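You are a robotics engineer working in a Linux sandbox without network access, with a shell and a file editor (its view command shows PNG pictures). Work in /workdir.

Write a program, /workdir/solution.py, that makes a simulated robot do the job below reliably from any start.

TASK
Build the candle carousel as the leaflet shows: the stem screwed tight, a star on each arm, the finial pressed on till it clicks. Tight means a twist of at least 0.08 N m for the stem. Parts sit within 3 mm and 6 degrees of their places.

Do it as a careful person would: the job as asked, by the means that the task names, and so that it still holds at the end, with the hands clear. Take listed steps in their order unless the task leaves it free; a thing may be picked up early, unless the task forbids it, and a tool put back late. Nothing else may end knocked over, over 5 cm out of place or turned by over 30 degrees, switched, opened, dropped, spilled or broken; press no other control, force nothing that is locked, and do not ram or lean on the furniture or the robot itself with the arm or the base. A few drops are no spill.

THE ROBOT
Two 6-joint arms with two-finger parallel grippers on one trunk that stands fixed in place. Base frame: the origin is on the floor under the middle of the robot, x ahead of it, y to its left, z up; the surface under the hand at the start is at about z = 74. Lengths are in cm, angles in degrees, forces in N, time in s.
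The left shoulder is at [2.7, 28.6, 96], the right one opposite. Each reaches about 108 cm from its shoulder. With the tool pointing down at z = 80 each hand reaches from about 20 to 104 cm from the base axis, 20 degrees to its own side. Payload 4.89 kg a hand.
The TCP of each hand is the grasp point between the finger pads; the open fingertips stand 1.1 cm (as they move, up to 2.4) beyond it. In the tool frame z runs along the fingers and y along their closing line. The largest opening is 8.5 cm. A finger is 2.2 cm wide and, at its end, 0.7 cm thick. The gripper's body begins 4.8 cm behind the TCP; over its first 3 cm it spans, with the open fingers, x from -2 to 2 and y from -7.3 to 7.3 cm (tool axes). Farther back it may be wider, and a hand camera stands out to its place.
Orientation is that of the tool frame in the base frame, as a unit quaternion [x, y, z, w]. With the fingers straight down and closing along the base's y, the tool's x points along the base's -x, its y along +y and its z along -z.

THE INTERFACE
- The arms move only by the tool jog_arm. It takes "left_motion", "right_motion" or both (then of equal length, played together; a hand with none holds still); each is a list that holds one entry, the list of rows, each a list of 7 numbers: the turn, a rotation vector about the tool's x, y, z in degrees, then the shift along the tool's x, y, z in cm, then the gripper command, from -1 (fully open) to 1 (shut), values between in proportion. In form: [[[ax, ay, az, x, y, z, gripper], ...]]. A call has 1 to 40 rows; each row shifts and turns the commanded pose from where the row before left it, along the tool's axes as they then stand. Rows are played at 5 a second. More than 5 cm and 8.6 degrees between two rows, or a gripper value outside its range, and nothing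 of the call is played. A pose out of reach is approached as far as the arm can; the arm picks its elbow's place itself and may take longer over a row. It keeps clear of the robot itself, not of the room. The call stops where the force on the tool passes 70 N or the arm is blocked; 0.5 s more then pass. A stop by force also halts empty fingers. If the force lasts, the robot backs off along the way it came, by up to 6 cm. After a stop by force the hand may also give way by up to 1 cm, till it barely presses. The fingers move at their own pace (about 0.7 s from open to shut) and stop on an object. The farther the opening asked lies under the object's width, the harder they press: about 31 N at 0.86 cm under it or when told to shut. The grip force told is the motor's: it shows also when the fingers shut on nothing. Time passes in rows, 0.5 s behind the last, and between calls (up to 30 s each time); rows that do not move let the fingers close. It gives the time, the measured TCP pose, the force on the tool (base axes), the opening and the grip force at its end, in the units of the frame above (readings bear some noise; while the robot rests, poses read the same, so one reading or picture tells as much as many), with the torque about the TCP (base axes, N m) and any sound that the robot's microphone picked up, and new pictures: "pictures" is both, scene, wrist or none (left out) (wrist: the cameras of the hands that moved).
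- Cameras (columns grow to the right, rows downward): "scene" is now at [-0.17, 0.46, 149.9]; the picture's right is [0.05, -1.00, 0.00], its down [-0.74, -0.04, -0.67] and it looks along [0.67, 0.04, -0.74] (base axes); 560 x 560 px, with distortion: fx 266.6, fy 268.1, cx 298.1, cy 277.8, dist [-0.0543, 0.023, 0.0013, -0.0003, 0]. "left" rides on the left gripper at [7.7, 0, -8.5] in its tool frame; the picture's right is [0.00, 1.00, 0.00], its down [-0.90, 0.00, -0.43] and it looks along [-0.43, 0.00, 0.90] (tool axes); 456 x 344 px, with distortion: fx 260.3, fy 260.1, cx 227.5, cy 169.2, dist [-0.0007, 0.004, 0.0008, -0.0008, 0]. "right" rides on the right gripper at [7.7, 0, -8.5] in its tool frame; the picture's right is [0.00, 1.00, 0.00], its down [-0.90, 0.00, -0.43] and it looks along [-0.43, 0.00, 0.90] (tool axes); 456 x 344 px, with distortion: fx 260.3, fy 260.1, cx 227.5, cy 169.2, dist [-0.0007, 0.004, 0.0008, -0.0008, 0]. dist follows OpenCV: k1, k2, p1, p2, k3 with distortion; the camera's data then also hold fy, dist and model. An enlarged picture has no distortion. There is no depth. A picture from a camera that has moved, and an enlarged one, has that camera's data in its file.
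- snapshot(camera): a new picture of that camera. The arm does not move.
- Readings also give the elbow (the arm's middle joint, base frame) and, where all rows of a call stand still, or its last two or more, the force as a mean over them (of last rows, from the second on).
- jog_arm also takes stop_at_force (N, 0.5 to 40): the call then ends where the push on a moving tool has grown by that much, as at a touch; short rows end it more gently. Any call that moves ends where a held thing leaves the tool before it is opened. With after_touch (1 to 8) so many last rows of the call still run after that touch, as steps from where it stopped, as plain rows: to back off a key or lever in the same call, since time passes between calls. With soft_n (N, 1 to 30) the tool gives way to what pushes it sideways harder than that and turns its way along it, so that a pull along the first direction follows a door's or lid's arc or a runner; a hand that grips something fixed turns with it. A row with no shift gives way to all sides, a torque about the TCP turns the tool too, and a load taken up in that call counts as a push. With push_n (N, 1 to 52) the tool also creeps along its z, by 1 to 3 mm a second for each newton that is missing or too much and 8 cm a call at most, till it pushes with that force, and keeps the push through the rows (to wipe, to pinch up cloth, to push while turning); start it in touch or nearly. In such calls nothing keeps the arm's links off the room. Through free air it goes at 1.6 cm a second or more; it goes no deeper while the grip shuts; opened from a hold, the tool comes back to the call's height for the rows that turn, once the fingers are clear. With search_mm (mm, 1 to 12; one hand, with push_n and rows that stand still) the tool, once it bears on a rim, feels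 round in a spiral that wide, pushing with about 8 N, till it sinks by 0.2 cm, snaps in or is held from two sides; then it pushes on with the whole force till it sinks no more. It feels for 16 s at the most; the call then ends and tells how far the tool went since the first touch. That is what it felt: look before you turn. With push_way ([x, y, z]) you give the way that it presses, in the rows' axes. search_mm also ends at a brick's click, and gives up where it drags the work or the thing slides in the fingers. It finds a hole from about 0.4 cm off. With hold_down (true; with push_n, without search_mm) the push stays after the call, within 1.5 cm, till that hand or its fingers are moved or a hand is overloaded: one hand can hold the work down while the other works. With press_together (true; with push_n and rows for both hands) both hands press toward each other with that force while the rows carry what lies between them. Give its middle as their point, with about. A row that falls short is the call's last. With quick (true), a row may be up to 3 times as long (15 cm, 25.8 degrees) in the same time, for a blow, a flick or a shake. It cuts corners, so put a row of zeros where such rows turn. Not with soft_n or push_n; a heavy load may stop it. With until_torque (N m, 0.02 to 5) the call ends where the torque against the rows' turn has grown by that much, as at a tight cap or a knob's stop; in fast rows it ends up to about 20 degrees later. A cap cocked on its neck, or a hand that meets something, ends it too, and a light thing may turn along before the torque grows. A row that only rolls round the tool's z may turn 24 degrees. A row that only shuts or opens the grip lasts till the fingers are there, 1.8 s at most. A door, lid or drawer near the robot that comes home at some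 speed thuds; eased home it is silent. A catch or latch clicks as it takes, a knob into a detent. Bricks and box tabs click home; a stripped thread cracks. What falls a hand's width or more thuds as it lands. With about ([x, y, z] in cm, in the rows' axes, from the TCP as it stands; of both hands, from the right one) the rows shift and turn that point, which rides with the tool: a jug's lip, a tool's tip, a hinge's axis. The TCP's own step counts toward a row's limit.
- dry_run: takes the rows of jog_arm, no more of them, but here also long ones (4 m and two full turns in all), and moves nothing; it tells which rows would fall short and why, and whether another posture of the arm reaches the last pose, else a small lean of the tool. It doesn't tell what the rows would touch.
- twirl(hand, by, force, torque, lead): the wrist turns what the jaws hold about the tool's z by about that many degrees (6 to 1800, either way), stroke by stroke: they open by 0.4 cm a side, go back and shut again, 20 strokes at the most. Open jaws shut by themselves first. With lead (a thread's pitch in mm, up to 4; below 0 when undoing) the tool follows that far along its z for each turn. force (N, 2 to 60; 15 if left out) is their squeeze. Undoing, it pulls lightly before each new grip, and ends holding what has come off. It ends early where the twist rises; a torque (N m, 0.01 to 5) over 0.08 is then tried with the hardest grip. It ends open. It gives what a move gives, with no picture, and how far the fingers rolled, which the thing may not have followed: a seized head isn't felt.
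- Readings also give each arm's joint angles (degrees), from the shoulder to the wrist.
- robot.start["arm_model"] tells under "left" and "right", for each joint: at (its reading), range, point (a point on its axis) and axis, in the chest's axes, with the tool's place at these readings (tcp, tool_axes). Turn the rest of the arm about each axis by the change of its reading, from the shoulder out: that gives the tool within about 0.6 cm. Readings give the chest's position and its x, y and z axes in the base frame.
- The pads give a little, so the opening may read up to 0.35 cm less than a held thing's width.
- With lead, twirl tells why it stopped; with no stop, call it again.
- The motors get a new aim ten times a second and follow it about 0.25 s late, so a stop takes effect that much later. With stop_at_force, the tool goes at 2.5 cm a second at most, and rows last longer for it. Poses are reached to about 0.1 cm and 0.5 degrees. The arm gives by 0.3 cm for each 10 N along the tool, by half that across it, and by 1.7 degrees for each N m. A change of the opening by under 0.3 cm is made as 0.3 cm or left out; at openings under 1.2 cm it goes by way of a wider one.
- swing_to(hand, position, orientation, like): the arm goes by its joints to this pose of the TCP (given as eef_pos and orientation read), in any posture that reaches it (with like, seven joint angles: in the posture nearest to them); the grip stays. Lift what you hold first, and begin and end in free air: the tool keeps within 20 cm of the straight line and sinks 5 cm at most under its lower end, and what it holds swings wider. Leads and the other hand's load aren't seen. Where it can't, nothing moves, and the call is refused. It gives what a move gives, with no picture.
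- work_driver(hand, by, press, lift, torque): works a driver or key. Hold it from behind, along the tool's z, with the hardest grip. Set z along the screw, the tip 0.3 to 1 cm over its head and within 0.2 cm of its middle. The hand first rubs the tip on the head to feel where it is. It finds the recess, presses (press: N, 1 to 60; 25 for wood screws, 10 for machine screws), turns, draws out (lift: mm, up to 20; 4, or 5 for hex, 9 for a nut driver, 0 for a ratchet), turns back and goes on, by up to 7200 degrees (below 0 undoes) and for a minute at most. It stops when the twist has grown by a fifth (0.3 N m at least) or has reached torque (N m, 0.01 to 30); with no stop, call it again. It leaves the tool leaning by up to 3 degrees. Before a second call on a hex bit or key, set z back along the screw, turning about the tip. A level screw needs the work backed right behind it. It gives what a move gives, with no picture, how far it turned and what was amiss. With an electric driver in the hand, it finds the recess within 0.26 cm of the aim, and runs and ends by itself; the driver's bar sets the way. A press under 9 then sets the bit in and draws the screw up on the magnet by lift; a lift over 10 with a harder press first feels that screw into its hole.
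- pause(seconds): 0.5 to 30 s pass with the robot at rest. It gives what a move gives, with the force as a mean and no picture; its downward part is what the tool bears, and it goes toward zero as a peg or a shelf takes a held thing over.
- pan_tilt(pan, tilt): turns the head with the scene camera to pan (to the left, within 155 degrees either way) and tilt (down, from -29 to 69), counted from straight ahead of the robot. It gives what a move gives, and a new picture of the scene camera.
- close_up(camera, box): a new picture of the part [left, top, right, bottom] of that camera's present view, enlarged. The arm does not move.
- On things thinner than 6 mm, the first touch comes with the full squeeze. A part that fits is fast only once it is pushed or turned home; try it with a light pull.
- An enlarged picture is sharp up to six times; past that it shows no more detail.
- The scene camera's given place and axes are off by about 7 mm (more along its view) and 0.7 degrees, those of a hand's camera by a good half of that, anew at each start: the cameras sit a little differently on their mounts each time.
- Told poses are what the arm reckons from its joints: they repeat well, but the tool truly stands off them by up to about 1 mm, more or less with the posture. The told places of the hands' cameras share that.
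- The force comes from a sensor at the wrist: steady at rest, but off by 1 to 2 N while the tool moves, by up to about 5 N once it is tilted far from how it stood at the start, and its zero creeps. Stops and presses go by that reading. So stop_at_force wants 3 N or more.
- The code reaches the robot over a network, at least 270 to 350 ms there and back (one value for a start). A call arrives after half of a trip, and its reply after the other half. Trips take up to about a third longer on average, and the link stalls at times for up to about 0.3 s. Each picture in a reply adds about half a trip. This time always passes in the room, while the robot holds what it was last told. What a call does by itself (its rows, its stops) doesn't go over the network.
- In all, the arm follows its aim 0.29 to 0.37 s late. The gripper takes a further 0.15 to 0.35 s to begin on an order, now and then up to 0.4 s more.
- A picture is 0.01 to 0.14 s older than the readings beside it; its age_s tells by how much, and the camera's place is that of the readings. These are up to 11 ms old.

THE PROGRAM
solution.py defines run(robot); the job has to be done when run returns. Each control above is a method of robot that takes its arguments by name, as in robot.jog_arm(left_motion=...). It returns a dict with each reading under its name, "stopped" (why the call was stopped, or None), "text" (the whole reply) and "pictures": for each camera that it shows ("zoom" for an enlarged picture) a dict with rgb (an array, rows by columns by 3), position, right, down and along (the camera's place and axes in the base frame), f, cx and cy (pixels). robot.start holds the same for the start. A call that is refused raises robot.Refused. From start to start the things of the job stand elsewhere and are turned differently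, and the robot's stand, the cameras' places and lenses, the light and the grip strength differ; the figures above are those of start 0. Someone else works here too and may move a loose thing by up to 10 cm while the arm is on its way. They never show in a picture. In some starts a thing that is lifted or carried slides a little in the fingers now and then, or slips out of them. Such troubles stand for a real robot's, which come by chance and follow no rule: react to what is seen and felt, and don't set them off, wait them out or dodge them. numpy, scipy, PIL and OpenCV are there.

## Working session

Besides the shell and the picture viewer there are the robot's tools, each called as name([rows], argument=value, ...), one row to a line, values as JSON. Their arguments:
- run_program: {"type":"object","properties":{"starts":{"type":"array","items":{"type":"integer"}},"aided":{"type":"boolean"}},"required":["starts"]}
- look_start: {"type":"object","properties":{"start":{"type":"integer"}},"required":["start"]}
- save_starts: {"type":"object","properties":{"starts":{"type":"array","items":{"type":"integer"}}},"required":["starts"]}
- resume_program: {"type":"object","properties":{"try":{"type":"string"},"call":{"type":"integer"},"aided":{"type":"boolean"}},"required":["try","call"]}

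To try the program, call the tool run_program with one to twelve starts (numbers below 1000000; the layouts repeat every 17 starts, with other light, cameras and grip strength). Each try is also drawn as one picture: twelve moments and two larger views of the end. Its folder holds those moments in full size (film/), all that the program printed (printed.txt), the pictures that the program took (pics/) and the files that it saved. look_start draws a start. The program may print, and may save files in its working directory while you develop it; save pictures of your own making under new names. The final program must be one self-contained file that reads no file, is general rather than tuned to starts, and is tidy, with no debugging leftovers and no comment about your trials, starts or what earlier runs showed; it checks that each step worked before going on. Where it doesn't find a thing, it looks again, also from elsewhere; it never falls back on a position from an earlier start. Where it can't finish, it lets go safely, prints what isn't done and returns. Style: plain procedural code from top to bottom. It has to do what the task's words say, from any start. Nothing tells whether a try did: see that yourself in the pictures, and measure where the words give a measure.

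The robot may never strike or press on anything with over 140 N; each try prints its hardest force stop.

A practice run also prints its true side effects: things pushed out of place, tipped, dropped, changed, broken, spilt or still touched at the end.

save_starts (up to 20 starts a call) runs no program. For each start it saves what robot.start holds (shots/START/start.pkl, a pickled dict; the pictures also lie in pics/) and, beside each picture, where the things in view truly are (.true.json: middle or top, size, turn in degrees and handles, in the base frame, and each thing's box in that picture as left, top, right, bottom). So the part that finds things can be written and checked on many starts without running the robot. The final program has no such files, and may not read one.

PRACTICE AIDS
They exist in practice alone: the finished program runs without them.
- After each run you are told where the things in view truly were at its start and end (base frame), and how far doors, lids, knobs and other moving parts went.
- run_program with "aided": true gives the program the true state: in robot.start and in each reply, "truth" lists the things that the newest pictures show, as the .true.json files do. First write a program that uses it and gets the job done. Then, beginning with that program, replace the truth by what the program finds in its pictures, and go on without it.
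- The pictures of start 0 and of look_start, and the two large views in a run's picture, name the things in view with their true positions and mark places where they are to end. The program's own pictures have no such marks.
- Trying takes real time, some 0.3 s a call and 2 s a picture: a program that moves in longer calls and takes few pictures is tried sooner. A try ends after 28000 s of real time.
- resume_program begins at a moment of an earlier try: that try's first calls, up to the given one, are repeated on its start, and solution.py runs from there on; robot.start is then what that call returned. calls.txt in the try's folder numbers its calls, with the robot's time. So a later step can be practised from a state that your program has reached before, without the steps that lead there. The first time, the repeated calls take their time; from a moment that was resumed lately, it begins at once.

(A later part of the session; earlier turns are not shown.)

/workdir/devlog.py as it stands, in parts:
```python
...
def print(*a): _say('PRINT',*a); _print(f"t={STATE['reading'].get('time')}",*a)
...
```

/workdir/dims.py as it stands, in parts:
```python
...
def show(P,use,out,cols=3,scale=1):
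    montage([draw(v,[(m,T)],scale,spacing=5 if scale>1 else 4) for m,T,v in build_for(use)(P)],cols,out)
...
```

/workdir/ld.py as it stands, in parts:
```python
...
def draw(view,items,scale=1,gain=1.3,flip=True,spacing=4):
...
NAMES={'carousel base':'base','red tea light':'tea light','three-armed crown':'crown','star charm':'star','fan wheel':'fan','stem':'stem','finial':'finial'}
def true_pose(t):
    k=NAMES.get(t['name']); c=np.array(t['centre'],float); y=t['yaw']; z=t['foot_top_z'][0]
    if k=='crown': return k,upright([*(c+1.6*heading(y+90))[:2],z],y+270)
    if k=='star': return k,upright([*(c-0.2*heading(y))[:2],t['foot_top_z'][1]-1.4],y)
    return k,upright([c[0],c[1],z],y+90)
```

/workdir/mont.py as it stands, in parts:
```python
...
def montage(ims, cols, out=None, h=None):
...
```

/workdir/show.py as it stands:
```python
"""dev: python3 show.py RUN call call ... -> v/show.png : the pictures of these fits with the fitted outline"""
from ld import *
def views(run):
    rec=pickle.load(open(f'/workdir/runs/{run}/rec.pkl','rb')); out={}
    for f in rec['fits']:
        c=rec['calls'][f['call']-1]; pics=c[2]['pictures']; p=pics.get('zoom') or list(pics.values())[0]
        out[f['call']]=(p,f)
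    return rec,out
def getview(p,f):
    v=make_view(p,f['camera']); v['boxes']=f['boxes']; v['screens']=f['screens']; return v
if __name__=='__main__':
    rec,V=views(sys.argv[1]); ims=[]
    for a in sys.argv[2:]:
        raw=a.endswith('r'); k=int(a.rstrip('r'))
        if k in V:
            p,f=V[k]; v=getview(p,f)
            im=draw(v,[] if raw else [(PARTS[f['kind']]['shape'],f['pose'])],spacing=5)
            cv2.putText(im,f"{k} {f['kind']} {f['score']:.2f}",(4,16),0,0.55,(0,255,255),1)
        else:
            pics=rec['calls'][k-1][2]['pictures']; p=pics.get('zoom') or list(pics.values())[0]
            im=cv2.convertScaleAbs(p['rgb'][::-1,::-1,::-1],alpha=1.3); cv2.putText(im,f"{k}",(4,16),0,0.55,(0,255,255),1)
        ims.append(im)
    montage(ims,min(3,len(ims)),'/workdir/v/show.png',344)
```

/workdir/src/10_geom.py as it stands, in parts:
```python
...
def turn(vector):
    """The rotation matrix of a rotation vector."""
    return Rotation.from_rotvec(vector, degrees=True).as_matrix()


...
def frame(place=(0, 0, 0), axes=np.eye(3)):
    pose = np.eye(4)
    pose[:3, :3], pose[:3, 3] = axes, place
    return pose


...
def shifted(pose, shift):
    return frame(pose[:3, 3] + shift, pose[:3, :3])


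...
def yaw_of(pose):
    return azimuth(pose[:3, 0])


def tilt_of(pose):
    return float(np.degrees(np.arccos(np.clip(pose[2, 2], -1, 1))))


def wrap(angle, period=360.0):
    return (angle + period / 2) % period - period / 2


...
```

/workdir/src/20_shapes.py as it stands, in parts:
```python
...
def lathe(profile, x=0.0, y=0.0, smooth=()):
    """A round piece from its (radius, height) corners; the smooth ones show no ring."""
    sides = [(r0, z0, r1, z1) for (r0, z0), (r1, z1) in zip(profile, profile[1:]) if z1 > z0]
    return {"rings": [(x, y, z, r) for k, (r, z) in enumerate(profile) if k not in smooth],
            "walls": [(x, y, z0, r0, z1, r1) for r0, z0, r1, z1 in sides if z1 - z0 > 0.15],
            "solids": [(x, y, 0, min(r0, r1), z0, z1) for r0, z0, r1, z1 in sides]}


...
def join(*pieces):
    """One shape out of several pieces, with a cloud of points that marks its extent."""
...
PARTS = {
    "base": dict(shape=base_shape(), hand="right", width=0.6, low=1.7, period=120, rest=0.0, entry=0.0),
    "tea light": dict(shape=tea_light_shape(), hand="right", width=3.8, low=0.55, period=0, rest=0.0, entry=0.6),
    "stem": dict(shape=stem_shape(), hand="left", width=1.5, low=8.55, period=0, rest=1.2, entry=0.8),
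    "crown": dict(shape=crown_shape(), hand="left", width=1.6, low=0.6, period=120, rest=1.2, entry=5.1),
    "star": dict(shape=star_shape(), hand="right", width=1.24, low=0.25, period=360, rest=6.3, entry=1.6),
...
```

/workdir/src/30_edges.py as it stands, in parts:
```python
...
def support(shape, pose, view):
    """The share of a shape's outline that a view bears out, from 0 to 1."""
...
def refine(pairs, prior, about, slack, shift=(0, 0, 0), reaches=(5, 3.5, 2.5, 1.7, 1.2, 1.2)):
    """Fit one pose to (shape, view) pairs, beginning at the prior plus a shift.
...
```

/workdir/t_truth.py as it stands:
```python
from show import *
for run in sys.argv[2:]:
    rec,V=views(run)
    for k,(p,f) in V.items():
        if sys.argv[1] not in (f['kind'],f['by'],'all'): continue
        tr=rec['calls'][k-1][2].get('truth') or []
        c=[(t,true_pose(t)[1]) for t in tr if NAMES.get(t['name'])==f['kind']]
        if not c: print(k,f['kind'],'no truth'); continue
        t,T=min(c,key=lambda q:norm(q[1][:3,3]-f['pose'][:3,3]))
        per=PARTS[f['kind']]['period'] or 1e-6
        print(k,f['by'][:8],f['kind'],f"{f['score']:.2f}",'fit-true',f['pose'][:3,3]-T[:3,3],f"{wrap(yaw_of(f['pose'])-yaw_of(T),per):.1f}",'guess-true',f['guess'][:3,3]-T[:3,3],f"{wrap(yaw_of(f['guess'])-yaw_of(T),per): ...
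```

```bash
cd /workdir && grep -n -m1 -B22 "would not go on" runs/015_start3/log.txt | cut -c1-150;  python3 t_truth.py measure_load 015_start3 | grep finial | head -5 | cut -c1-140; python3 t_truth.py base 015_start3 | tail -22 | head -5 | cut -c1-100; echo; sed -n '108,150p' runs/015_start7/log.txt | cut -c1-150
```

```text
196-[242|547.4]    measure_load finial 0.47 (71.18 -1.88 94.15) yaw 25.0 tilt 0.6 d (0.00 -0.00 -0.00) (-0.1 0.1 0.0) 0.3s
197-[243|552.7] home_in miss (-0.020 0.019 -0.069)
198-[244|554.4]     jog_arm r (71.33 -1.85 93.67) F (-0.2 0.4 1.5) gap 1.43 stopped in row 4 (right hand): the force on the tool changed by as much as
199-[245|554.4]    measure_load finial 0.44 (71.14 -1.90 91.12) yaw 24.1 tilt 0.4 d (-0.00 0.01 0.00) (0.2 -0.1 0.0) 0.5s
200-[245|554.4]    measure_load finial 0.45 (71.12 -1.91 91.15) yaw 24.1 tilt 0.7 d (-0.02 0.00 0.03) (0.3 -0.5 -0.0) 0.3s
201-[245|554.4] is_seated finial False d (0.01 -0.00 1.09) tilt 0.4 dyaw 0.2
202-[248|558.8]    sight base 0.54 (71.16 -1.89 74.06) yaw 23.9 tilt 0.1 d (0.01 0.01 0.03) (0.0 -0.0 0.0) 0.5s
203-[250|558.8]    measure_load finial 0.48 (71.14 -1.89 94.25) yaw 23.6 tilt 0.4 d (-0.00 0.00 -0.00) (-0.0 0.0 -0.0) 0.5s
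204-[250|558.8]    measure_load finial 0.48 (71.14 -1.89 94.27) yaw 23.6 tilt 0.4 d (-0.01 -0.00 0.01) (-0.0 -0.1 -0.0) 0.3s
205-[255|569.6] home_in miss (-0.053 -0.019 0.018)
206-[256|571.5]     jog_arm r (71.18 -1.92 93.51) F (-0.9 -1.4 0.3) gap 1.43 stopped in row 5 (right hand): the force on the tool changed by as much a
207-[257|571.5]    measure_load finial 0.45 (70.97 -1.97 90.96) yaw 24.1 tilt 0.5 d (-0.01 0.00 0.00) (0.3 0.4 -0.0) 0.5s
208-[257|571.5]    measure_load finial 0.45 (70.96 -1.98 90.99) yaw 24.1 tilt 0.5 d (-0.02 0.00 0.02) (0.4 0.1 -0.0) 0.3s
209-[257|571.5] is_seated finial False d (-0.00 -0.03 0.90) tilt 0.5 dyaw 0.1
210-[260|575.9]    sight base 0.55 (71.17 -1.87 74.11) yaw 25.7 tilt 0.2 d (0.02 0.02 0.05) (-0.0 0.0 1.8) 0.8s
211-[262|575.9]    measure_load finial 0.48 (71.06 -1.87 94.24) yaw 23.5 tilt 0.4 d (0.00 -0.00 -0.00) (-0.2 -0.1 -0.0) 0.6s
212-[262|575.9]    measure_load finial 0.48 (71.05 -1.88 94.25) yaw 23.5 tilt 0.5 d (-0.00 -0.01 0.01) (-0.2 -0.3 0.0) 0.3s
213-[267|587.1] home_in miss (-0.012 0.031 0.002)
214-[268|588.8]     jog_arm r (71.52 -1.77 93.66) F (0.6 0.1 0.4) gap 1.43 stopped in row 4 (right hand): the force on the tool changed by as much as 
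215-[269|588.8]    measure_load finial 0.47 (71.34 -1.84 91.12) yaw 25.8 tilt 0.4 d (0.00 0.01 0.00) (0.2 -0.2 0.0) 0.5s
216-[269|588.8]    measure_load finial 0.47 (71.33 -1.84 91.14) yaw 25.8 tilt 0.6 d (-0.01 0.00 0.02) (0.2 -0.4 -0.0) 0.3s
217-[269|588.8] is_seated finial False d (0.03 -0.03 1.00) tilt 0.4 dyaw 0.1
218:[270|591.8] PRINT Setback: the finial would not go on.
232 measure_ finial 0.47 fit-true [-0.16 -0.04  0.41] 0.0 guess-true [0.08 0.11 0.03] 0.0 [1.5, 1.5, 2.6] {'tilt': 1}
237 measure_ finial 0.46 fit-true [-0.33 -0.15  0.54] -0.0 guess-true [-0.33 -0.15  0.52] -0.0 [1.5, 1.5, 2.6] {'tilt': 6}
242 measure_ finial 0.47 fit-true [-0.32 -0.18  0.45] 0.0 guess-true [-0.32 -0.17  0.46] 0.0 [1.5, 1.5, 2.6] {'tilt': 6}
245 measure_ finial 0.45 fit-true [-0.28 -0.11  0.55] 0.0 guess-true [-0.26 -0.11  0.52] -0.0 [1.5, 1.5, 2.6] {'tilt': 6}
250 measure_ finial 0.48 fit-true [-0.36 -0.09  0.57] -0.0 guess-true [-0.35 -0.09  0.56] -0.0 [1.5, 1.5, 2.6] {'tilt': 6}
125 sight base 0.60 fit-true [ 0.03  0.04 -0.  ] -0.2 guess-true [-0.    0.03  0.03] -0.1 [14.2, 14.
211 sight base 0.53 fit-true [0.04 0.04 0.01] -0.1 guess-true [ 0.02  0.02 -0.  ] -0.2 [14.2, 14.2, 
230 sight base 0.51 fit-true [0.06 0.03 0.  ] -0.2 guess-true [0.03 0.03 0.01] -0.1 [14.2, 14.2, 2.7
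240 sight base 0.54 fit-true [ 0.05 -0.    0.03] -1.1 guess-true [0.06 0.03 0.01] -0.2 [14.2, 14.2, 
248 sight base 0.54 fit-true [0.06 0.01 0.06] -1.1 guess-true [ 0.05 -0.    0.03] -1.1 [14.2, 14.2, 

[124|304.3] is_seated crown True d (0.04 -0.06 -0.05) tilt 0.1 dyaw -0.0
[125|308.5] choose_grasp star att (1 -15 7)
[127|311.5]    sight star 0.58 (94.36 -35.37 80.23) yaw -179.0 tilt 0.1 d (0.12 0.43 -0.07) (0.0 0.1 -1.0) 0.5s
[127|311.5] choose_grasp star att (2 -10 16)
[130|316.4]    sight star 0.64 (94.34 -35.39 80.27) yaw -179.1 tilt 0.1 d (-0.02 -0.02 0.04) (0.0 -0.0 -0.1) 0.4s
[130|316.4] home_in miss (-0.074 0.017 0.106)
[131|319.2] set_fingers 0.0 -> 1.2 F(-0.6 -1.0 0.0)
[134|326.5]    sight crown 0.66 (71.26 -1.93 85.63) yaw 35.7 tilt 0.2 d (-0.11 -0.03 -0.02) (-0.1 0.2 -0.1) 0.6s
[135|326.5]    measure_load star 0.54 (79.69 -1.35 92.76) yaw 35.2 tilt 0.5 d (-0.03 0.03 -0.02) (0.5 0.2 -0.9) 1.0s
[135|326.5]    measure_load star 0.54 (79.70 -1.33 92.79) yaw 35.2 tilt 0.6 d (-0.01 0.04 0.01) (0.4 0.4 -0.9) 0.8s
[137|333.6] home_in miss (-0.012 -0.010 0.030)
[138|338.6]     jog_arm r (76.59 1.90 88.44) F (0.1 -0.7 0.7) gap 1.2 stopped in row 20 (right hand): the force on the tool changed by as much as was 
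[139|338.6]    measure_load star 0.59 (76.52 1.78 85.69) yaw 35.6 tilt 0.7 d (-0.00 -0.00 -0.00) (-0.1 0.0 -0.0) 0.9s
[139|338.6]    measure_load star 0.58 (76.53 1.80 85.71) yaw 35.6 tilt 0.7 d (0.01 0.01 0.02) (-0.1 0.2 -0.0) 1.7s
[139|338.6] is_seated star True d (0.06 -0.03 -0.33) tilt 0.7 dyaw -0.1
[140|342.4] set_fingers 2.2 -> 2.21 F(0.3 -0.8 -0.2)
[142|344.2]    sight crown 0.57 (71.14 -1.99 85.53) yaw 35.1 tilt 1.6 d (-0.12 -0.07 -0.10) (-1.2 0.9 -0.6) 0.5s
[143|344.2]    sight star 0.48 (76.66 1.92 85.89) yaw 17.5 tilt 0.8 d (0.28 0.19 -0.14) (0.3 0.8 -17.6) 0.7s
[143|344.2] is_seated star False d (0.28 0.19 -0.14) tilt 0.8 dyaw -17.6
[143|344.2] PRINT Setback: the star does not sit in its place.
[146|351.5] survey sta(94.2 -35.8) sta(94.0 -28.8) sta(93.8 -21.8) bas(71.6 -1.6) fan(87.2 35.2) fin(88.8 -42.4)
[146|351.5] choose_grasp star att (1 -15 7)
[148|356.1]    sight star 0.14 (93.27 -35.29 80.27) yaw 164.2 tilt 0.0 d (-0.98 0.50 -0.03) (0.0 0.0 -17.8) 0.5s
[148|356.1] choose_grasp star att (1 -15 2)
[150|358.7]    sight star 0.59 (94.18 -28.37 80.29) yaw -178.9 tilt 0.0 d (0.18 0.43 -0.01) (-0.0 0.0 -0.9) 0.6s
[150|358.7] choose_grasp star att (2 -10 11)
[153|363.7]    sight star 0.64 (94.19 -28.39 80.26) yaw -179.0 tilt 0.1 d (0.01 -0.01 -0.03) (0.1 -0.0 -0.1) 0.4s
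[153|363.7] home_in miss (-0.023 0.018 0.041)
[154|366.5] set_fingers 0.0 -> 1.2 F(-0.6 -1.2 -0.1)
[157|373.8]    sight crown 0.60 (71.32 -1.87 85.67) yaw 34.9 tilt 3.2 d (0.18 0.13 0.14) (1.1 2.2 -0.2) 0.5s
[158|373.8]    measure_load star 0.53 (79.71 -1.33 92.66) yaw 34.3 tilt 0.3 d (-0.02 0.02 -0.01) (0.0 0.1 -0.6) 1.0s
[158|373.8]    measure_load star 0.53 (79.73 -1.31 92.69) yaw 34.4 tilt 0.5 d (-0.00 0.03 0.02) (0.0 0.3 -0.6) 0.7s
[164|386.6] home_in miss (0.020 -0.043 -0.018)
[165|389.5]     jog_arm r (76.75 2.03 89.98) F (0.3 -1.1 1.1) gap 1.2 stopped in row 10 (right hand): the force on the tool changed by as much as was 
[166|389.5]    measure_load star 0.54 (76.62 1.89 87.18) yaw 34.2 tilt 0.4 d (0.00 0.00 0.00) (-0.2 -0.1 -0.6) 0.9s
[166|389.5]    measure_load star 0.54 (76.64 1.91 87.21) yaw 34.2 tilt 0.3 d (0.02 0.02 0.03) (-0.3 0.0 -0.6) 0.8s
[166|389.5] is_seated star False d (-0.00 0.05 1.16) tilt 0.4 dyaw -0.7
[169|395.6]    sight crown 0.59 (71.21 -1.90 85.65) yaw 38.4 tilt 3.2 d (-0.11 -0.03 -0.02) (0.1 0.0 3.5) 0.6s
[170|395.6]    measure_load star 0.55 (73.37 4.95 92.67) yaw 23.7 tilt 0.3 d (-0.00 -0.00 -0.02) (-0.0 0.3 -11.6) 1.7s
[170|395.6]    measure_load star 0.54 (73.41 4.98 92.72) yaw 23.5 tilt 0.5 d (0.03 0.03 0.03) (0.0 0.5 -11.7) 0.8s
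[176|408.3] home_in miss (-0.019 -0.052 0.026)
[177|411.5]     jog_arm r (76.43 2.29 89.45) F (0.1 -0.5 0.8) gap 1.15 stopped in row 12 (right hand): the force on the tool changed by as much as was
[178|411.5]    measure_load star 0.55 (76.35 2.12 86.63) yaw 38.0 tilt 0.4 d (-0.00 0.00 -0.00) (0.1 -0.1 -0.1) 0.8s
```

```bash
cd /workdir && python3 - <<'EOF'
from show import *
for s,ks in ((7,(139,142,143,157)),(6,(145,147,150,152)),(11,(154,156,158,161)),(9,(106,107,109,112))):
    rec=pickle.load(open(f'runs/015_start{s}/rec.pkl','rb'))
    for k in ks:
        c,a,r=rec['calls'][k-1]
        print(s,k,c,r.get('time'),r.get('right_eef_pos'),[(t['name'][:4],t['centre'],t['size'],t['yaw'],t['tilt']) for t in r.get('truth',[]) if ((t['name'] in('star charm',) and (t['centre'][0]<90)) or (s==9 and t['name'] in('stem','peg board')) or (s==7 and 'crown' in t['name']))])
    if s in(6,11):
        c,a,r=rec['calls'][ks[1]-1]; prev=[q[2] for q in rec['calls'][:ks[1]-1] if 'right_eef_pos' in q[2]][-1]
        T=frame(prev['right_eef_pos'],Rotation.from_quat(prev['right_orientation']).as_matrix()); out=[]
        for row in a['right_motion'][0]:
            T=T@frame(row[3:6],turn(row[:3])); out.append(tuple(T[:3,3].round(0).astype(int).tolist()))
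        print(prev['time'],out)
ims=[]
for s,k0 in ((6,150),(11,158),(9,110)):
    rec=pickle.load(open(f'runs/015_start{s}/rec.pkl','rb'))
    for c,a,r in [q for q in rec['calls'][k0:] if q[0]=='snapshot'][:2]:
        ims.append(cv2.convertScaleAbs(r['pictures'][a['camera']]['rgb'][::-1,::-1,::-1],alpha=1.2))
montage(ims,2,'v/show.png',450)
EOF
```

```text
7 139 close_up None None [('thre', [69.9, -1.2, 86.6], [12.3, 10.8, 1.8], -115.0, 3), ('star', [76.7, 1.9, 84.3], [1.6, 3.4, 5.6], 36.0, 1)]
7 142 close_up None None [('thre', [69.9, -1.2, 86.6], [12.3, 10.8, 1.8], -115.0, 3), ('star', [76.6, 1.9, 84.3], [1.6, 3.4, 5.6], 35.0, 3)]
7 143 close_up None None [('thre', [69.9, -1.2, 86.6], [12.3, 10.8, 1.8], -115.0, 3), ('star', [76.6, 1.9, 84.3], [1.6, 3.4, 5.6], 35.0, 3)]
7 157 close_up None None [('thre', [69.9, -1.2, 86.6], [12.3, 10.8, 1.8], -115.0, 3), ('star', [79.8, -1.2, 91.3], [1.6, 3.4, 5.6], 35.0, 0), ('star', [76.6, 1.9, 84.3], [1.6, 3.4, 5.6], 35.0, 3)]
6 145 jog_arm 340.2 [94.92, -42.61, 83.12] []
6 147 jog_arm 346.2 [80.74, -7.3, 95.75] [('star', [87.7, -19.8, 74.8], [1.6, 3.4, 5.6], -167.0, 91)]
6 150 jog_arm 353.4 [69.91, -28.99, 108.99] [('star', [87.7, -19.8, 74.8], [1.6, 3.4, 5.6], -160.0, 91)]
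6 152 snapshot None None [('star', [87.7, -19.8, 74.8], [1.6, 3.4, 5.6], -160.0, 91)]
342.2 [(95, -43, 89), (95, -43, 92), (95, -43, 96), (94, -39, 96), (92, -36, 96), (91, -33, 96), (90, -29, 96), (88, -26, 96), (87, -22, 96), (86, -19, 96), (84, -16, 96), (83, -12, 96), (82, -9, 96), (80, -6, 96), (79, -2, 96), (78, 1, 96), (76, 4, 96), (76, 4, 95), (76, 4, 95)]
11 154 jog_arm 358.2 [93.73, -38.23, 83.16] []
11 156 jog_arm 364.4 [78.52, -15.76, 93.91] [('star', [63.9, -16.5, 74.8], [1.6, 3.4, 5.6], -101.0, 81)]
11 158 close_up None None [('star', [64.5, -16.1, 74.3], [1.6, 3.4, 5.6], -9.0, 71)]
11 161 snapshot None None [('star', [64.5, -16.1, 74.3], [1.6, 3.4, 5.6], -9.0, 71)]
360.2 [(94, -38, 90), (93, -37, 90), (92, -35, 90), (91, -34, 91), (90, -32, 91), (89, -31, 91), (88, -29, 92), (87, -28, 92), (86, -26, 92), (85, -25, 92), (84, -23, 93), (83, -22, 93), (82, -20, 93), (81, -19, 93), (80, -17, 94), (79, -16, 94), (78, -14, 94), (77, -13, 95), (76, -11, 95), (75, -10, 95), (74, -8, 95), (74, -8, 95)]
9 106 jog_arm 169.1 [69.89, -28.92, 108.99] [('stem', [95.3, 11.0, 82.8], [2.2, 2.2, 15.1], -156.0, 0), ('peg ', [90.8, 21.0, 75.4], [27.0, 7.0, 2.8], -66.0, 0)]
9 107 jog_arm 170.9 [69.89, -28.92, 108.99] [('stem', [95.3, 11.0, 82.8], [2.2, 2.2, 15.1], -150.0, 0), ('peg ', [90.8, 21.0, 75.4], [27.0, 7.0, 2.8], -66.0, 0)]
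9 109 close_up None None [('stem', [71.2, -1.9, 85.6], [2.2, 2.2, 15.1], -164.0, 1), ('peg ', [86.4, 17.5, 75.4], [27.0, 7.0, 2.8], -88.0, 0)]
9 112 snapshot None None [('stem', [77.2, 6.5, 75.2], [2.2, 2.2, 15.1], -26.0, 97), ('peg ', [86.4, 17.5, 75.4], [27.0, 7.0, 2.8], -88.0, 0)]
```

View /workdir/v/show.png

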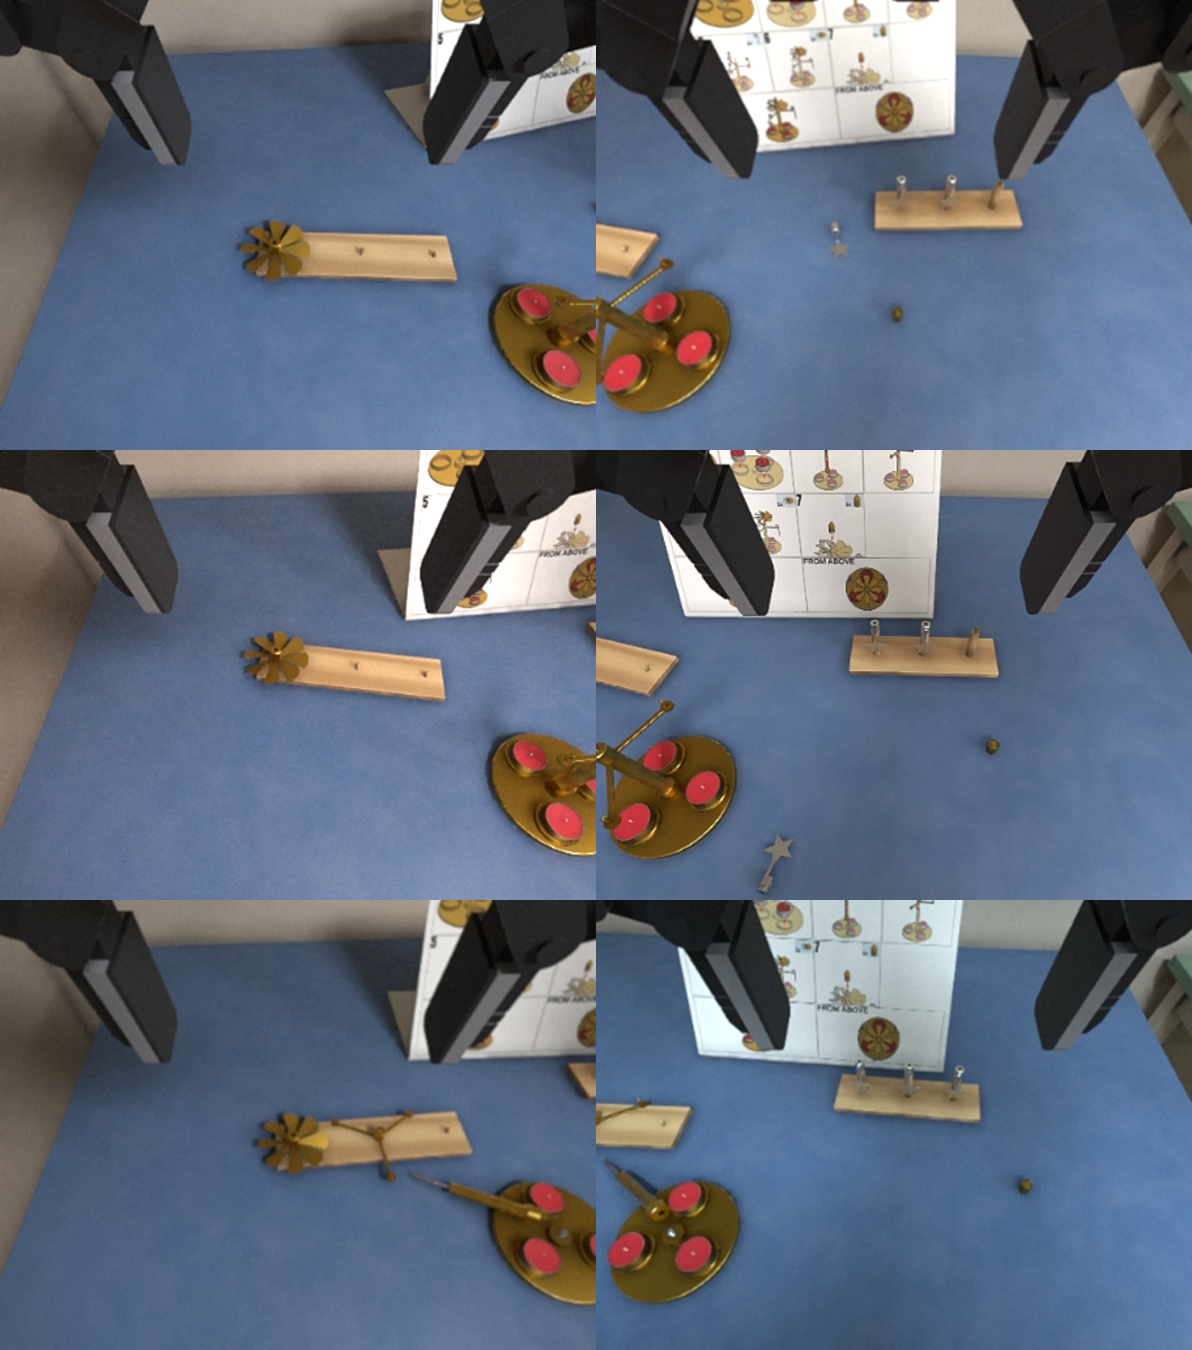

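```bash
cd /workdir && python3 - <<'EOF'
from show import *
ims=[]
rec,V=views('015_start7'); p,f=V[143]; v=getview(p,f)
ims.append(draw(v,[(PARTS['star']['shape'],f['pose'])],scale=1))
T=refine([(PARTS['star']['shape'],v)],shifted(f['guess'],[0,0,-.3]),f['guess']@frame(PARTS['star']['shape']['middle']),[2,2,.15,4,4,5]); print(T[:3,3],yaw_of(T),tilt_of(T),support(PARTS['star']['shape'],T,v),f['guess'][:3,3])
ims.append(draw(v,[(PARTS['star']['shape'],T)],scale=1)); ims.append(draw(v,[]))
import glob
for run in ['014_start0','014_start1','015_start3','015_start4','015_start12']:
    rec,V=views(run)
    ks=[k for k,(p,f) in V.items() if f['kind']=='finial' and f['by']=='measure_load'][:1]
    p,f=V[ks[0]]; v=getview(p,f); im=draw(v,[(PARTS['finial']['shape'],f['guess'])],scale=1,gain=2.2,spacing=7); ims.append(im)
p,f=V[max(k for k,(p,f) in V.items() if f['kind']=='finial')]; ims.append(draw(getview(p,f),[(PARTS['finial']['shape'],f['pose'])],gain=1.8,spacing=7))
montage(ims,3,'v/show.png',344)
EOF
```

```text
[76.54  1.8  85.75] 34.80533244118933 3.66472295896536 0.6698312911929154 [76.38  1.73 86.02]
```

View /workdir/v/show.png

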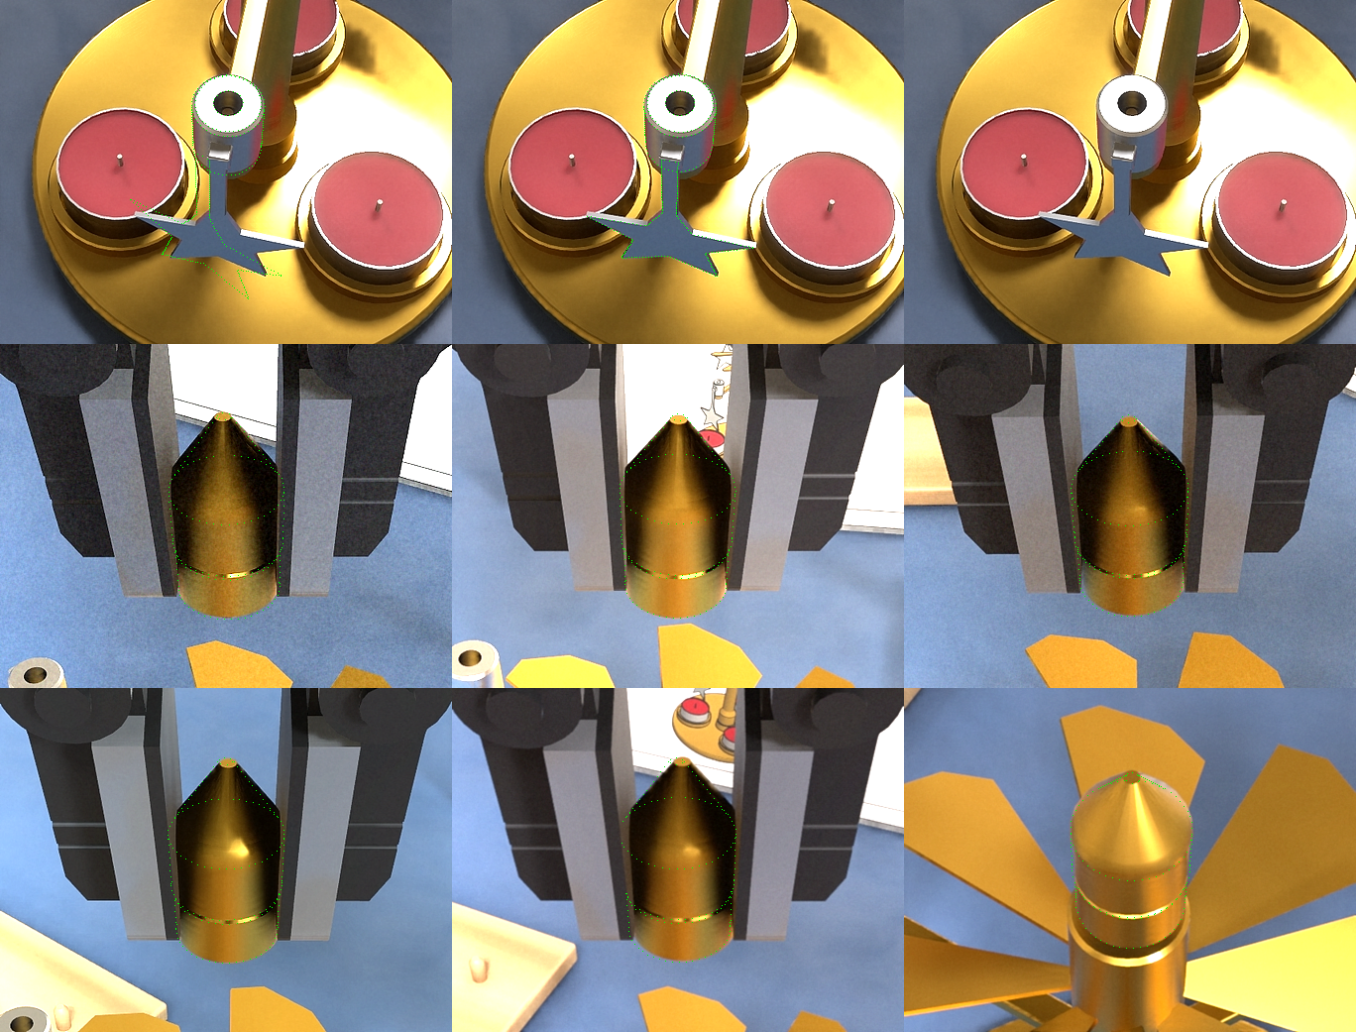

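```bash
cd /workdir && cat > t_fin.py <<'EOF'
from show import *
D=[]
for run in ['014_start0','014_start1','015_start3','015_start4','015_start12']:
    rec,V=views(run)
    ks=[k for k,(p,f) in V.items() if f['kind']=='finial'][:3]
    for k in ks:
        p,f=V[k]; D.append((getview(p,f),f['guess'] if f['by']=='measure_load' else f['pose']))
    if run in('014_start1','015_start4','015_start12'):
        p,f=V[max(k for k,(p,f) in V.items() if f['kind']=='finial')]; D.append((getview(p,f),f['pose']))
def shape(q):
    r0,z0,r1,z1,r2,z2,r3,z3,r4=q
    return join(lathe([(r0,0),(r0,z0)]),lathe([(r1,z1),(r2,z2),(r3,z3),(r4,2.6)],smooth=(1,2)))
def score(q,show=False):
    S=shape(q); out=[]
    for v,T in D:
        P=refine([(S,v)],T,T,[.1,.1,.02,.05,.05,0],reaches=(2,1.2))
        out.append(support(S,P,v))
    if show: print(np.round(out,2))
    return np.mean(out)
q=np.array([.7,.69,.73,.78,.73,1.59,.45,2.05,.08]); best=score(q,True); print(best)
for step in (0.04,0.02,0.01):
    for rep in range(2):
        for i in range(len(q)):
            for s in (step,-step):
                while True:
                    q2=q.copy(); q2[i]+=s; sc=score(q2)
                    if sc>best: best,q=sc,q2
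                    else: break
    print(step,best,q.round(3).tolist())
score(q,True)
EOF
time python3 t_fin.py
```

```text
[0.56 0.56 0.47 0.52 0.55 0.52 0.54 0.46 0.56 0.45 0.51 0.56 0.54 0.48 0.47 0.52 0.36 0.51]
0.5073384048162495
0.04 0.572812637832835 [0.7, 0.69, 0.69, 0.74, 0.73, 1.67, 0.45, 2.05, 0.08]
0.02 0.5733209850151233 [0.7, 0.69, 0.69, 0.74, 0.73, 1.69, 0.45, 2.05, 0.08]
0.01 0.5769659399633055 [0.7, 0.68, 0.69, 0.74, 0.73, 1.68, 0.45, 2.05, 0.08]
[0.67 0.64 0.57 0.57 0.6  0.61 0.66 0.59 0.61 0.54 0.62 0.62 0.5  0.49 0.56 0.6  0.38 0.55]
real	0m29.487s
user	0m28.908s
sys	0m0.491s
```

```bash
cd /workdir && cat > t_scores.py <<'EOF'
from show import *
import collections,glob
G=collections.defaultdict(list)
for d in sorted(glob.glob('runs/'+sys.argv[1]+'_*')):
    rec=pickle.load(open(d+'/rec.pkl','rb'))
    for f in rec['fits']:
        if f['kind']=='pads': G['pads','good'].append(f['score']); continue
        tr=rec['calls'][f['call']-1][2].get('truth') or []
        c=[true_pose(t)[1] for t in tr if NAMES.get(t['name'])==f['kind']]
        per=PARTS[f['kind']]['period'] or 1e-6
        ok=any(norm(T[:2,3]-f['pose'][:2,3])<0.25 and abs(wrap(yaw_of(f['pose'])-yaw_of(T),per))<3 for T in c)
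        G[f['kind']+' '+f['by'][:7],'good' if ok else 'BAD'].append(f['score'])
for k in sorted(G):
    s=np.sort(G[k]); print(k,len(s),s[:4] if k[1]=='good' else s[-6:],f'{np.median(s):.2f}')
EOF
python3 t_scores.py 015
```

```text
('base sight', 'BAD') 3 [0.07 0.08 0.17] 0.08
('base sight', 'good') 143 [0.49 0.5  0.5  0.51] 0.59
('crown measure', 'good') 52 [0.49 0.5  0.5  0.5 ] 0.60
('crown sight', 'BAD') 1 [0.63] 0.63
('crown sight', 'good') 64 [0.45 0.46 0.46 0.48] 0.57
('fan measure', 'good') 12 [0.67 0.68 0.69 0.69] 0.69
('fan sight', 'good') 9 [0.7  0.71 0.72 0.73] 0.73
('finial measure', 'BAD') 78 [0.48 0.48 0.48 0.48 0.48 0.48] 0.47
('finial measure', 'good') 14 [0.35 0.35 0.37 0.38] 0.41
('finial sight', 'good') 8 [0.45 0.46 0.47 0.48] 0.48
('pads', 'good') 24 [0.71 0.71 0.72 0.72] 0.75
('star measure', 'good') 76 [0.52 0.52 0.52 0.53] 0.58
('star sight', 'BAD') 148 [0.13 0.13 0.14 0.14 0.14 0.48] 0.11
('star sight', 'good') 55 [0.38 0.4  0.41 0.51] 0.59
('stem measure', 'good') 40 [0.62 0.62 0.62 0.63] 0.66
('stem sight', 'BAD') 20 [0.1  0.1  0.1  0.11 0.11 0.12] 0.09
('stem sight', 'good') 52 [0.56 0.57 0.58 0.59] 0.65
('tea light measure', 'good') 132 [0.6  0.62 0.63 0.65] 0.72
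('tea light sight', 'good') 99 [0.6  0.61 0.71 0.71] 0.80
```

```bash
cd /workdir && wc -l src/*.py && cat src/00_head.py src/10_geom.py src/20_shapes.py
```

```text
   24 src/00_head.py
   69 src/10_geom.py
  117 src/20_shapes.py
  176 src/30_edges.py
   93 src/40_colour.py
  175 src/50_arms.py
  159 src/60_look.py
  199 src/70_handle.py
  199 src/80_job.py
 1211 total
"""Build the candle carousel in the order of its leaflet.

Things are spotted by colour in wide pictures of the hand cameras and then measured by
matching their outlines to enlarged pictures. Lengths are in cm, angles in degrees,
and a pose is a 4 x 4 matrix in the robot's base frame.
"""

import cv2
import numpy as np
from numpy.linalg import inv, norm
from scipy.spatial.transform import Rotation

HANDS = ("left", "right")
TABLE = 74.0
UP = np.array([0.0, 0.0, 1.0])

# What the program knows as it goes: the robot, its last reading, and where things are.
STATE = {}


class Setback(Exception):
    """A step did not work out."""


# ---------------------------------------------------------------- geometry


def turn(vector):
    """The rotation matrix of a rotation vector."""
    return Rotation.from_rotvec(vector, degrees=True).as_matrix()


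def turn_vector(axes):
    return Rotation.from_matrix(axes).as_rotvec(degrees=True)


def frame(place=(0, 0, 0), axes=np.eye(3)):
    pose = np.eye(4)
    pose[:3, :3], pose[:3, 3] = axes, place
    return pose


def upright(place, yaw=0.0):
    return frame(place, turn([0, 0, yaw]))


def spun(pose, yaw):
    """A pose turned about its own z."""
    return pose @ upright((0, 0, 0), yaw)


def shifted(pose, shift):
    return frame(pose[:3, 3] + shift, pose[:3, :3])


def moved(pose, about, change):
    """A pose shifted by change[:3] and turned by change[3:], both in the frame about."""
    return about @ frame(change[:3], turn(change[3:])) @ inv(about) @ pose


def carry(pose, points):
    return np.asarray(points, float) @ pose[:3, :3].T + pose[:3, 3]


def heading(angle):
    return np.array([np.cos(np.radians(angle)), np.sin(np.radians(angle)), 0.0])


def azimuth(vector):
    return float(np.degrees(np.arctan2(vector[1], vector[0])))


def yaw_of(pose):
    return azimuth(pose[:3, 0])


def tilt_of(pose):
    return float(np.degrees(np.arccos(np.clip(pose[2, 2], -1, 1))))


def wrap(angle, period=360.0):
    return (angle + period / 2) % period - period / 2


def flat_distance(a, b):
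    return float(np.hypot(a[0] - b[0], a[1] - b[1]))


def spread(reach, step):
    """Evenly spaced values from -reach to reach, the smallest first."""
    return sorted(np.arange(-(reach // step), reach // step + 1) * step, key=abs)


# ---------------------------------------------------------------- the shapes of the parts
# A shape stands on its origin. Its edges are rings (x, y, z, radius), the sides of round
# walls (x, y, z0, r0, z1, r1) and lines; solids (x, y, inner, outer, z0, z1) hide edges.


def lathe(profile, x=0.0, y=0.0, smooth=()):
    """A round piece from its (radius, height) corners; the smooth ones show no ring."""
    sides = [(r0, z0, r1, z1) for (r0, z0), (r1, z1) in zip(profile, profile[1:]) if z1 > z0]
    return {"rings": [(x, y, z, r) for k, (r, z) in enumerate(profile) if k not in smooth],
            "walls": [(x, y, z0, r0, z1, r1) for r0, z0, r1, z1 in sides if z1 - z0 > 0.15],
            "solids": [(x, y, 0, min(r0, r1), z0, z1) for r0, z0, r1, z1 in sides]}


def polyline(corners):
    return {"lines": list(zip(corners, corners[1:]))}


def join(*pieces):
    """One shape out of several pieces, with a cloud of points that marks its extent."""
    shape = {key: [item for piece in pieces for item in piece.get(key, ())]
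             for key in ("rings", "walls", "lines", "solids")}
    points = [r * heading(angle) + [x, y, z] for x, y, z, r in shape["rings"] for angle in range(0, 360, 45)]
    points += [end for line in shape["lines"] for end in line]
    shape["points"] = np.array(points + [(x, y, z1) for x, y, _, _, z1, _ in shape["walls"]])
    shape["middle"] = shape["points"].mean(axis=0)
    return shape


def base_shape():
    pieces = [lathe([(7.17, 0.23), (7.17, 0.77), (7.06, 0.9)]), lathe([(1.3, 0.9), (1.2, 1.6)]),
              lathe([(0.3, 1.6), (0.3, 2.5), (0.17, 2.7)], smooth=(1,))]
    for x, y, _ in (cup[:3, 3] for cup in CUPS):
        corners = [(0.9, 2.31), (1.42, 2.31), (1.49, 2.25), (1.49, 1.985), (0.9, 1.98)]
        pieces.append({"rings": [(x, y, z, r) for z, r in corners], "solids": [(x, y, 1.97, 2.3, 0.8, 1.47)]})
    return join(*pieces)


def tea_light_shape():
    return join(lathe([(1.9, 0), (1.9, 1.5), (1.835, 1.5)]))


def stem_shape():
    return join(lathe([(1.09, 0), (1.09, 1.29), (0.75, 1.9), (0.75, 9.95), (0.7, 10)], smooth=(2,)),
                lathe([(0.25, 10), (0.25, 14.9), (0.13, 15.1)], smooth=(1, 2)))


def crown_shape():
    pieces = [lathe([(0.8, 0), (0.8, 1.735), (0.74, 1.8), (0.295, 1.8)])]
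    for pin in PINS:
        x, y, _ = pin[:3, 3]
        pieces += [lathe([(0.595, 0), (0.595, 0.32)], x, y),
                   lathe([(0.2, 0.32), (0.2, 1.28), (0.07, 1.5)], x, y, smooth=(1, 2))]
        pieces += [polyline(carry(pin, [(-5.6, side, -0.02), (-0.6, side, -0.02)])) for side in (-0.22, 0.22)]
    return join(*pieces)


def star_shape():
    """The sleeve with the star hanging on its +x side."""
    corners = [(0.92, radius * np.sin(angle), radius * np.cos(angle) - 2.72)
               for angle, radius in zip(np.radians(np.arange(36, 360, 36)), [0.79, 1.8] * 5)]
    strap = [(0.14, 1.01), (0.14, -1.3)], [(-0.14, -1.3), (-0.14, 1.01), (0.14, 1.01)]
    ends = [[(0.92, y, z) for y, z in side] for side in strap]
    return join(lathe([(0.62, 0), (0.62, 1.34), (0.56, 1.4), (0.25, 1.4)]), polyline(ends[0] + corners + ends[1]))


def fan_shape():
    blade = [(0.8, 0.215), (4.3, 1.14), (4.8, 0.55), (4.8, -0.55), (4.3, -1.14), (0.8, -0.215)]
    blade = [(along, across, 0.674 + 0.45 * across) for along, across in blade]
    return join(lathe([(0.8, 0.9), (0.8, 2.335), (0.74, 2.4), (0.295, 2.4)], smooth=(0,)),
                *[polyline(carry(upright((0, 0, 0), yaw), blade)) for yaw in range(0, 360, 45)])


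def finial_shape():
    return join(lathe([(0.7, 0), (0.7, 0.69)]), lathe([(0.73, 0.78), (0.73, 1.59), (0.08, 2.6)]))


def fingertip(gap):
    """How far the fingertips stand beyond the TCP at an opening."""
    return float(np.sqrt(5.749 ** 2 - (gap / 2 - 0.57) ** 2) - 3.32)


def pad_shape(gap, side):
    """The edges of one finger pad in the tool frame, as its hand's camera sees them."""
    tip = fingertip(gap)
    face, front, back = (side * (gap / 2 + depth) for depth in (-0.019, 0.158, 0.66))
    return join({"lines": [((1.1, front, tip - 0.6), (1.1, front, tip - 2.9)),
                           ((1.1, back, tip - 0.6), (1.1, back, tip - 2.9)),
                           ((1.1, front, tip - 3.7), (1.1, back, tip - 3.7)),
                           ((1.05, front, tip - 0.22), (1.05, back, tip - 0.22)),
                           ((-1.055, face, tip - 0.6), (-1.055, face, tip - 3.2)),
                           ((0.5, face, tip), (-0.5, face, tip))]})


# The seats of the tea lights on the base, and of the stars on the crown.
CUPS = [upright(4.4 * heading(yaw) + 0.9 * UP, yaw) for yaw in (0, 120, 240)]
PINS = [upright(6.4 * heading(yaw) + 0.32 * UP, yaw) for yaw in (0, 120, 240)]

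# For each kind of part: the hand that takes it, its width in the fingers, the height on it
# of the pads' lowest corner, after what turn it looks the same (0: it is round), how high
# over the table it waits, and how far it slides onto its seat.
PARTS = {
    "base": dict(shape=base_shape(), hand="right", width=0.6, low=1.7, period=120, rest=0.0, entry=0.0),
    "tea light": dict(shape=tea_light_shape(), hand="right", width=3.8, low=0.55, period=0, rest=0.0, entry=0.6),
    "stem": dict(shape=stem_shape(), hand="left", width=1.5, low=8.55, period=0, rest=1.2, entry=0.8),
    "crown": dict(shape=crown_shape(), hand="left", width=1.6, low=0.6, period=120, rest=1.2, entry=5.1),
    "star": dict(shape=star_shape(), hand="right", width=1.24, low=0.25, period=360, rest=6.3, entry=1.6),
    "fan": dict(shape=fan_shape(), hand="left", width=1.6, low=1.25, period=45, rest=1.2, entry=3.3,
                shade=[(0, 0, 0, 4.8, 0.4, 0.95)]),
    "finial": dict(shape=finial_shape(), hand="right", width=1.46, low=0.3, period=0, rest=0.0, entry=0.7),
    "post": dict(shape=join(lathe([(4.0, 0), (4.0, 1.2)]), lathe([(0.6, 1.2), (0.6, 7.3)])), rest=0.0),
}


def extent(kind, pose):
    return carry(pose, PARTS[kind]["shape"]["points"])
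```

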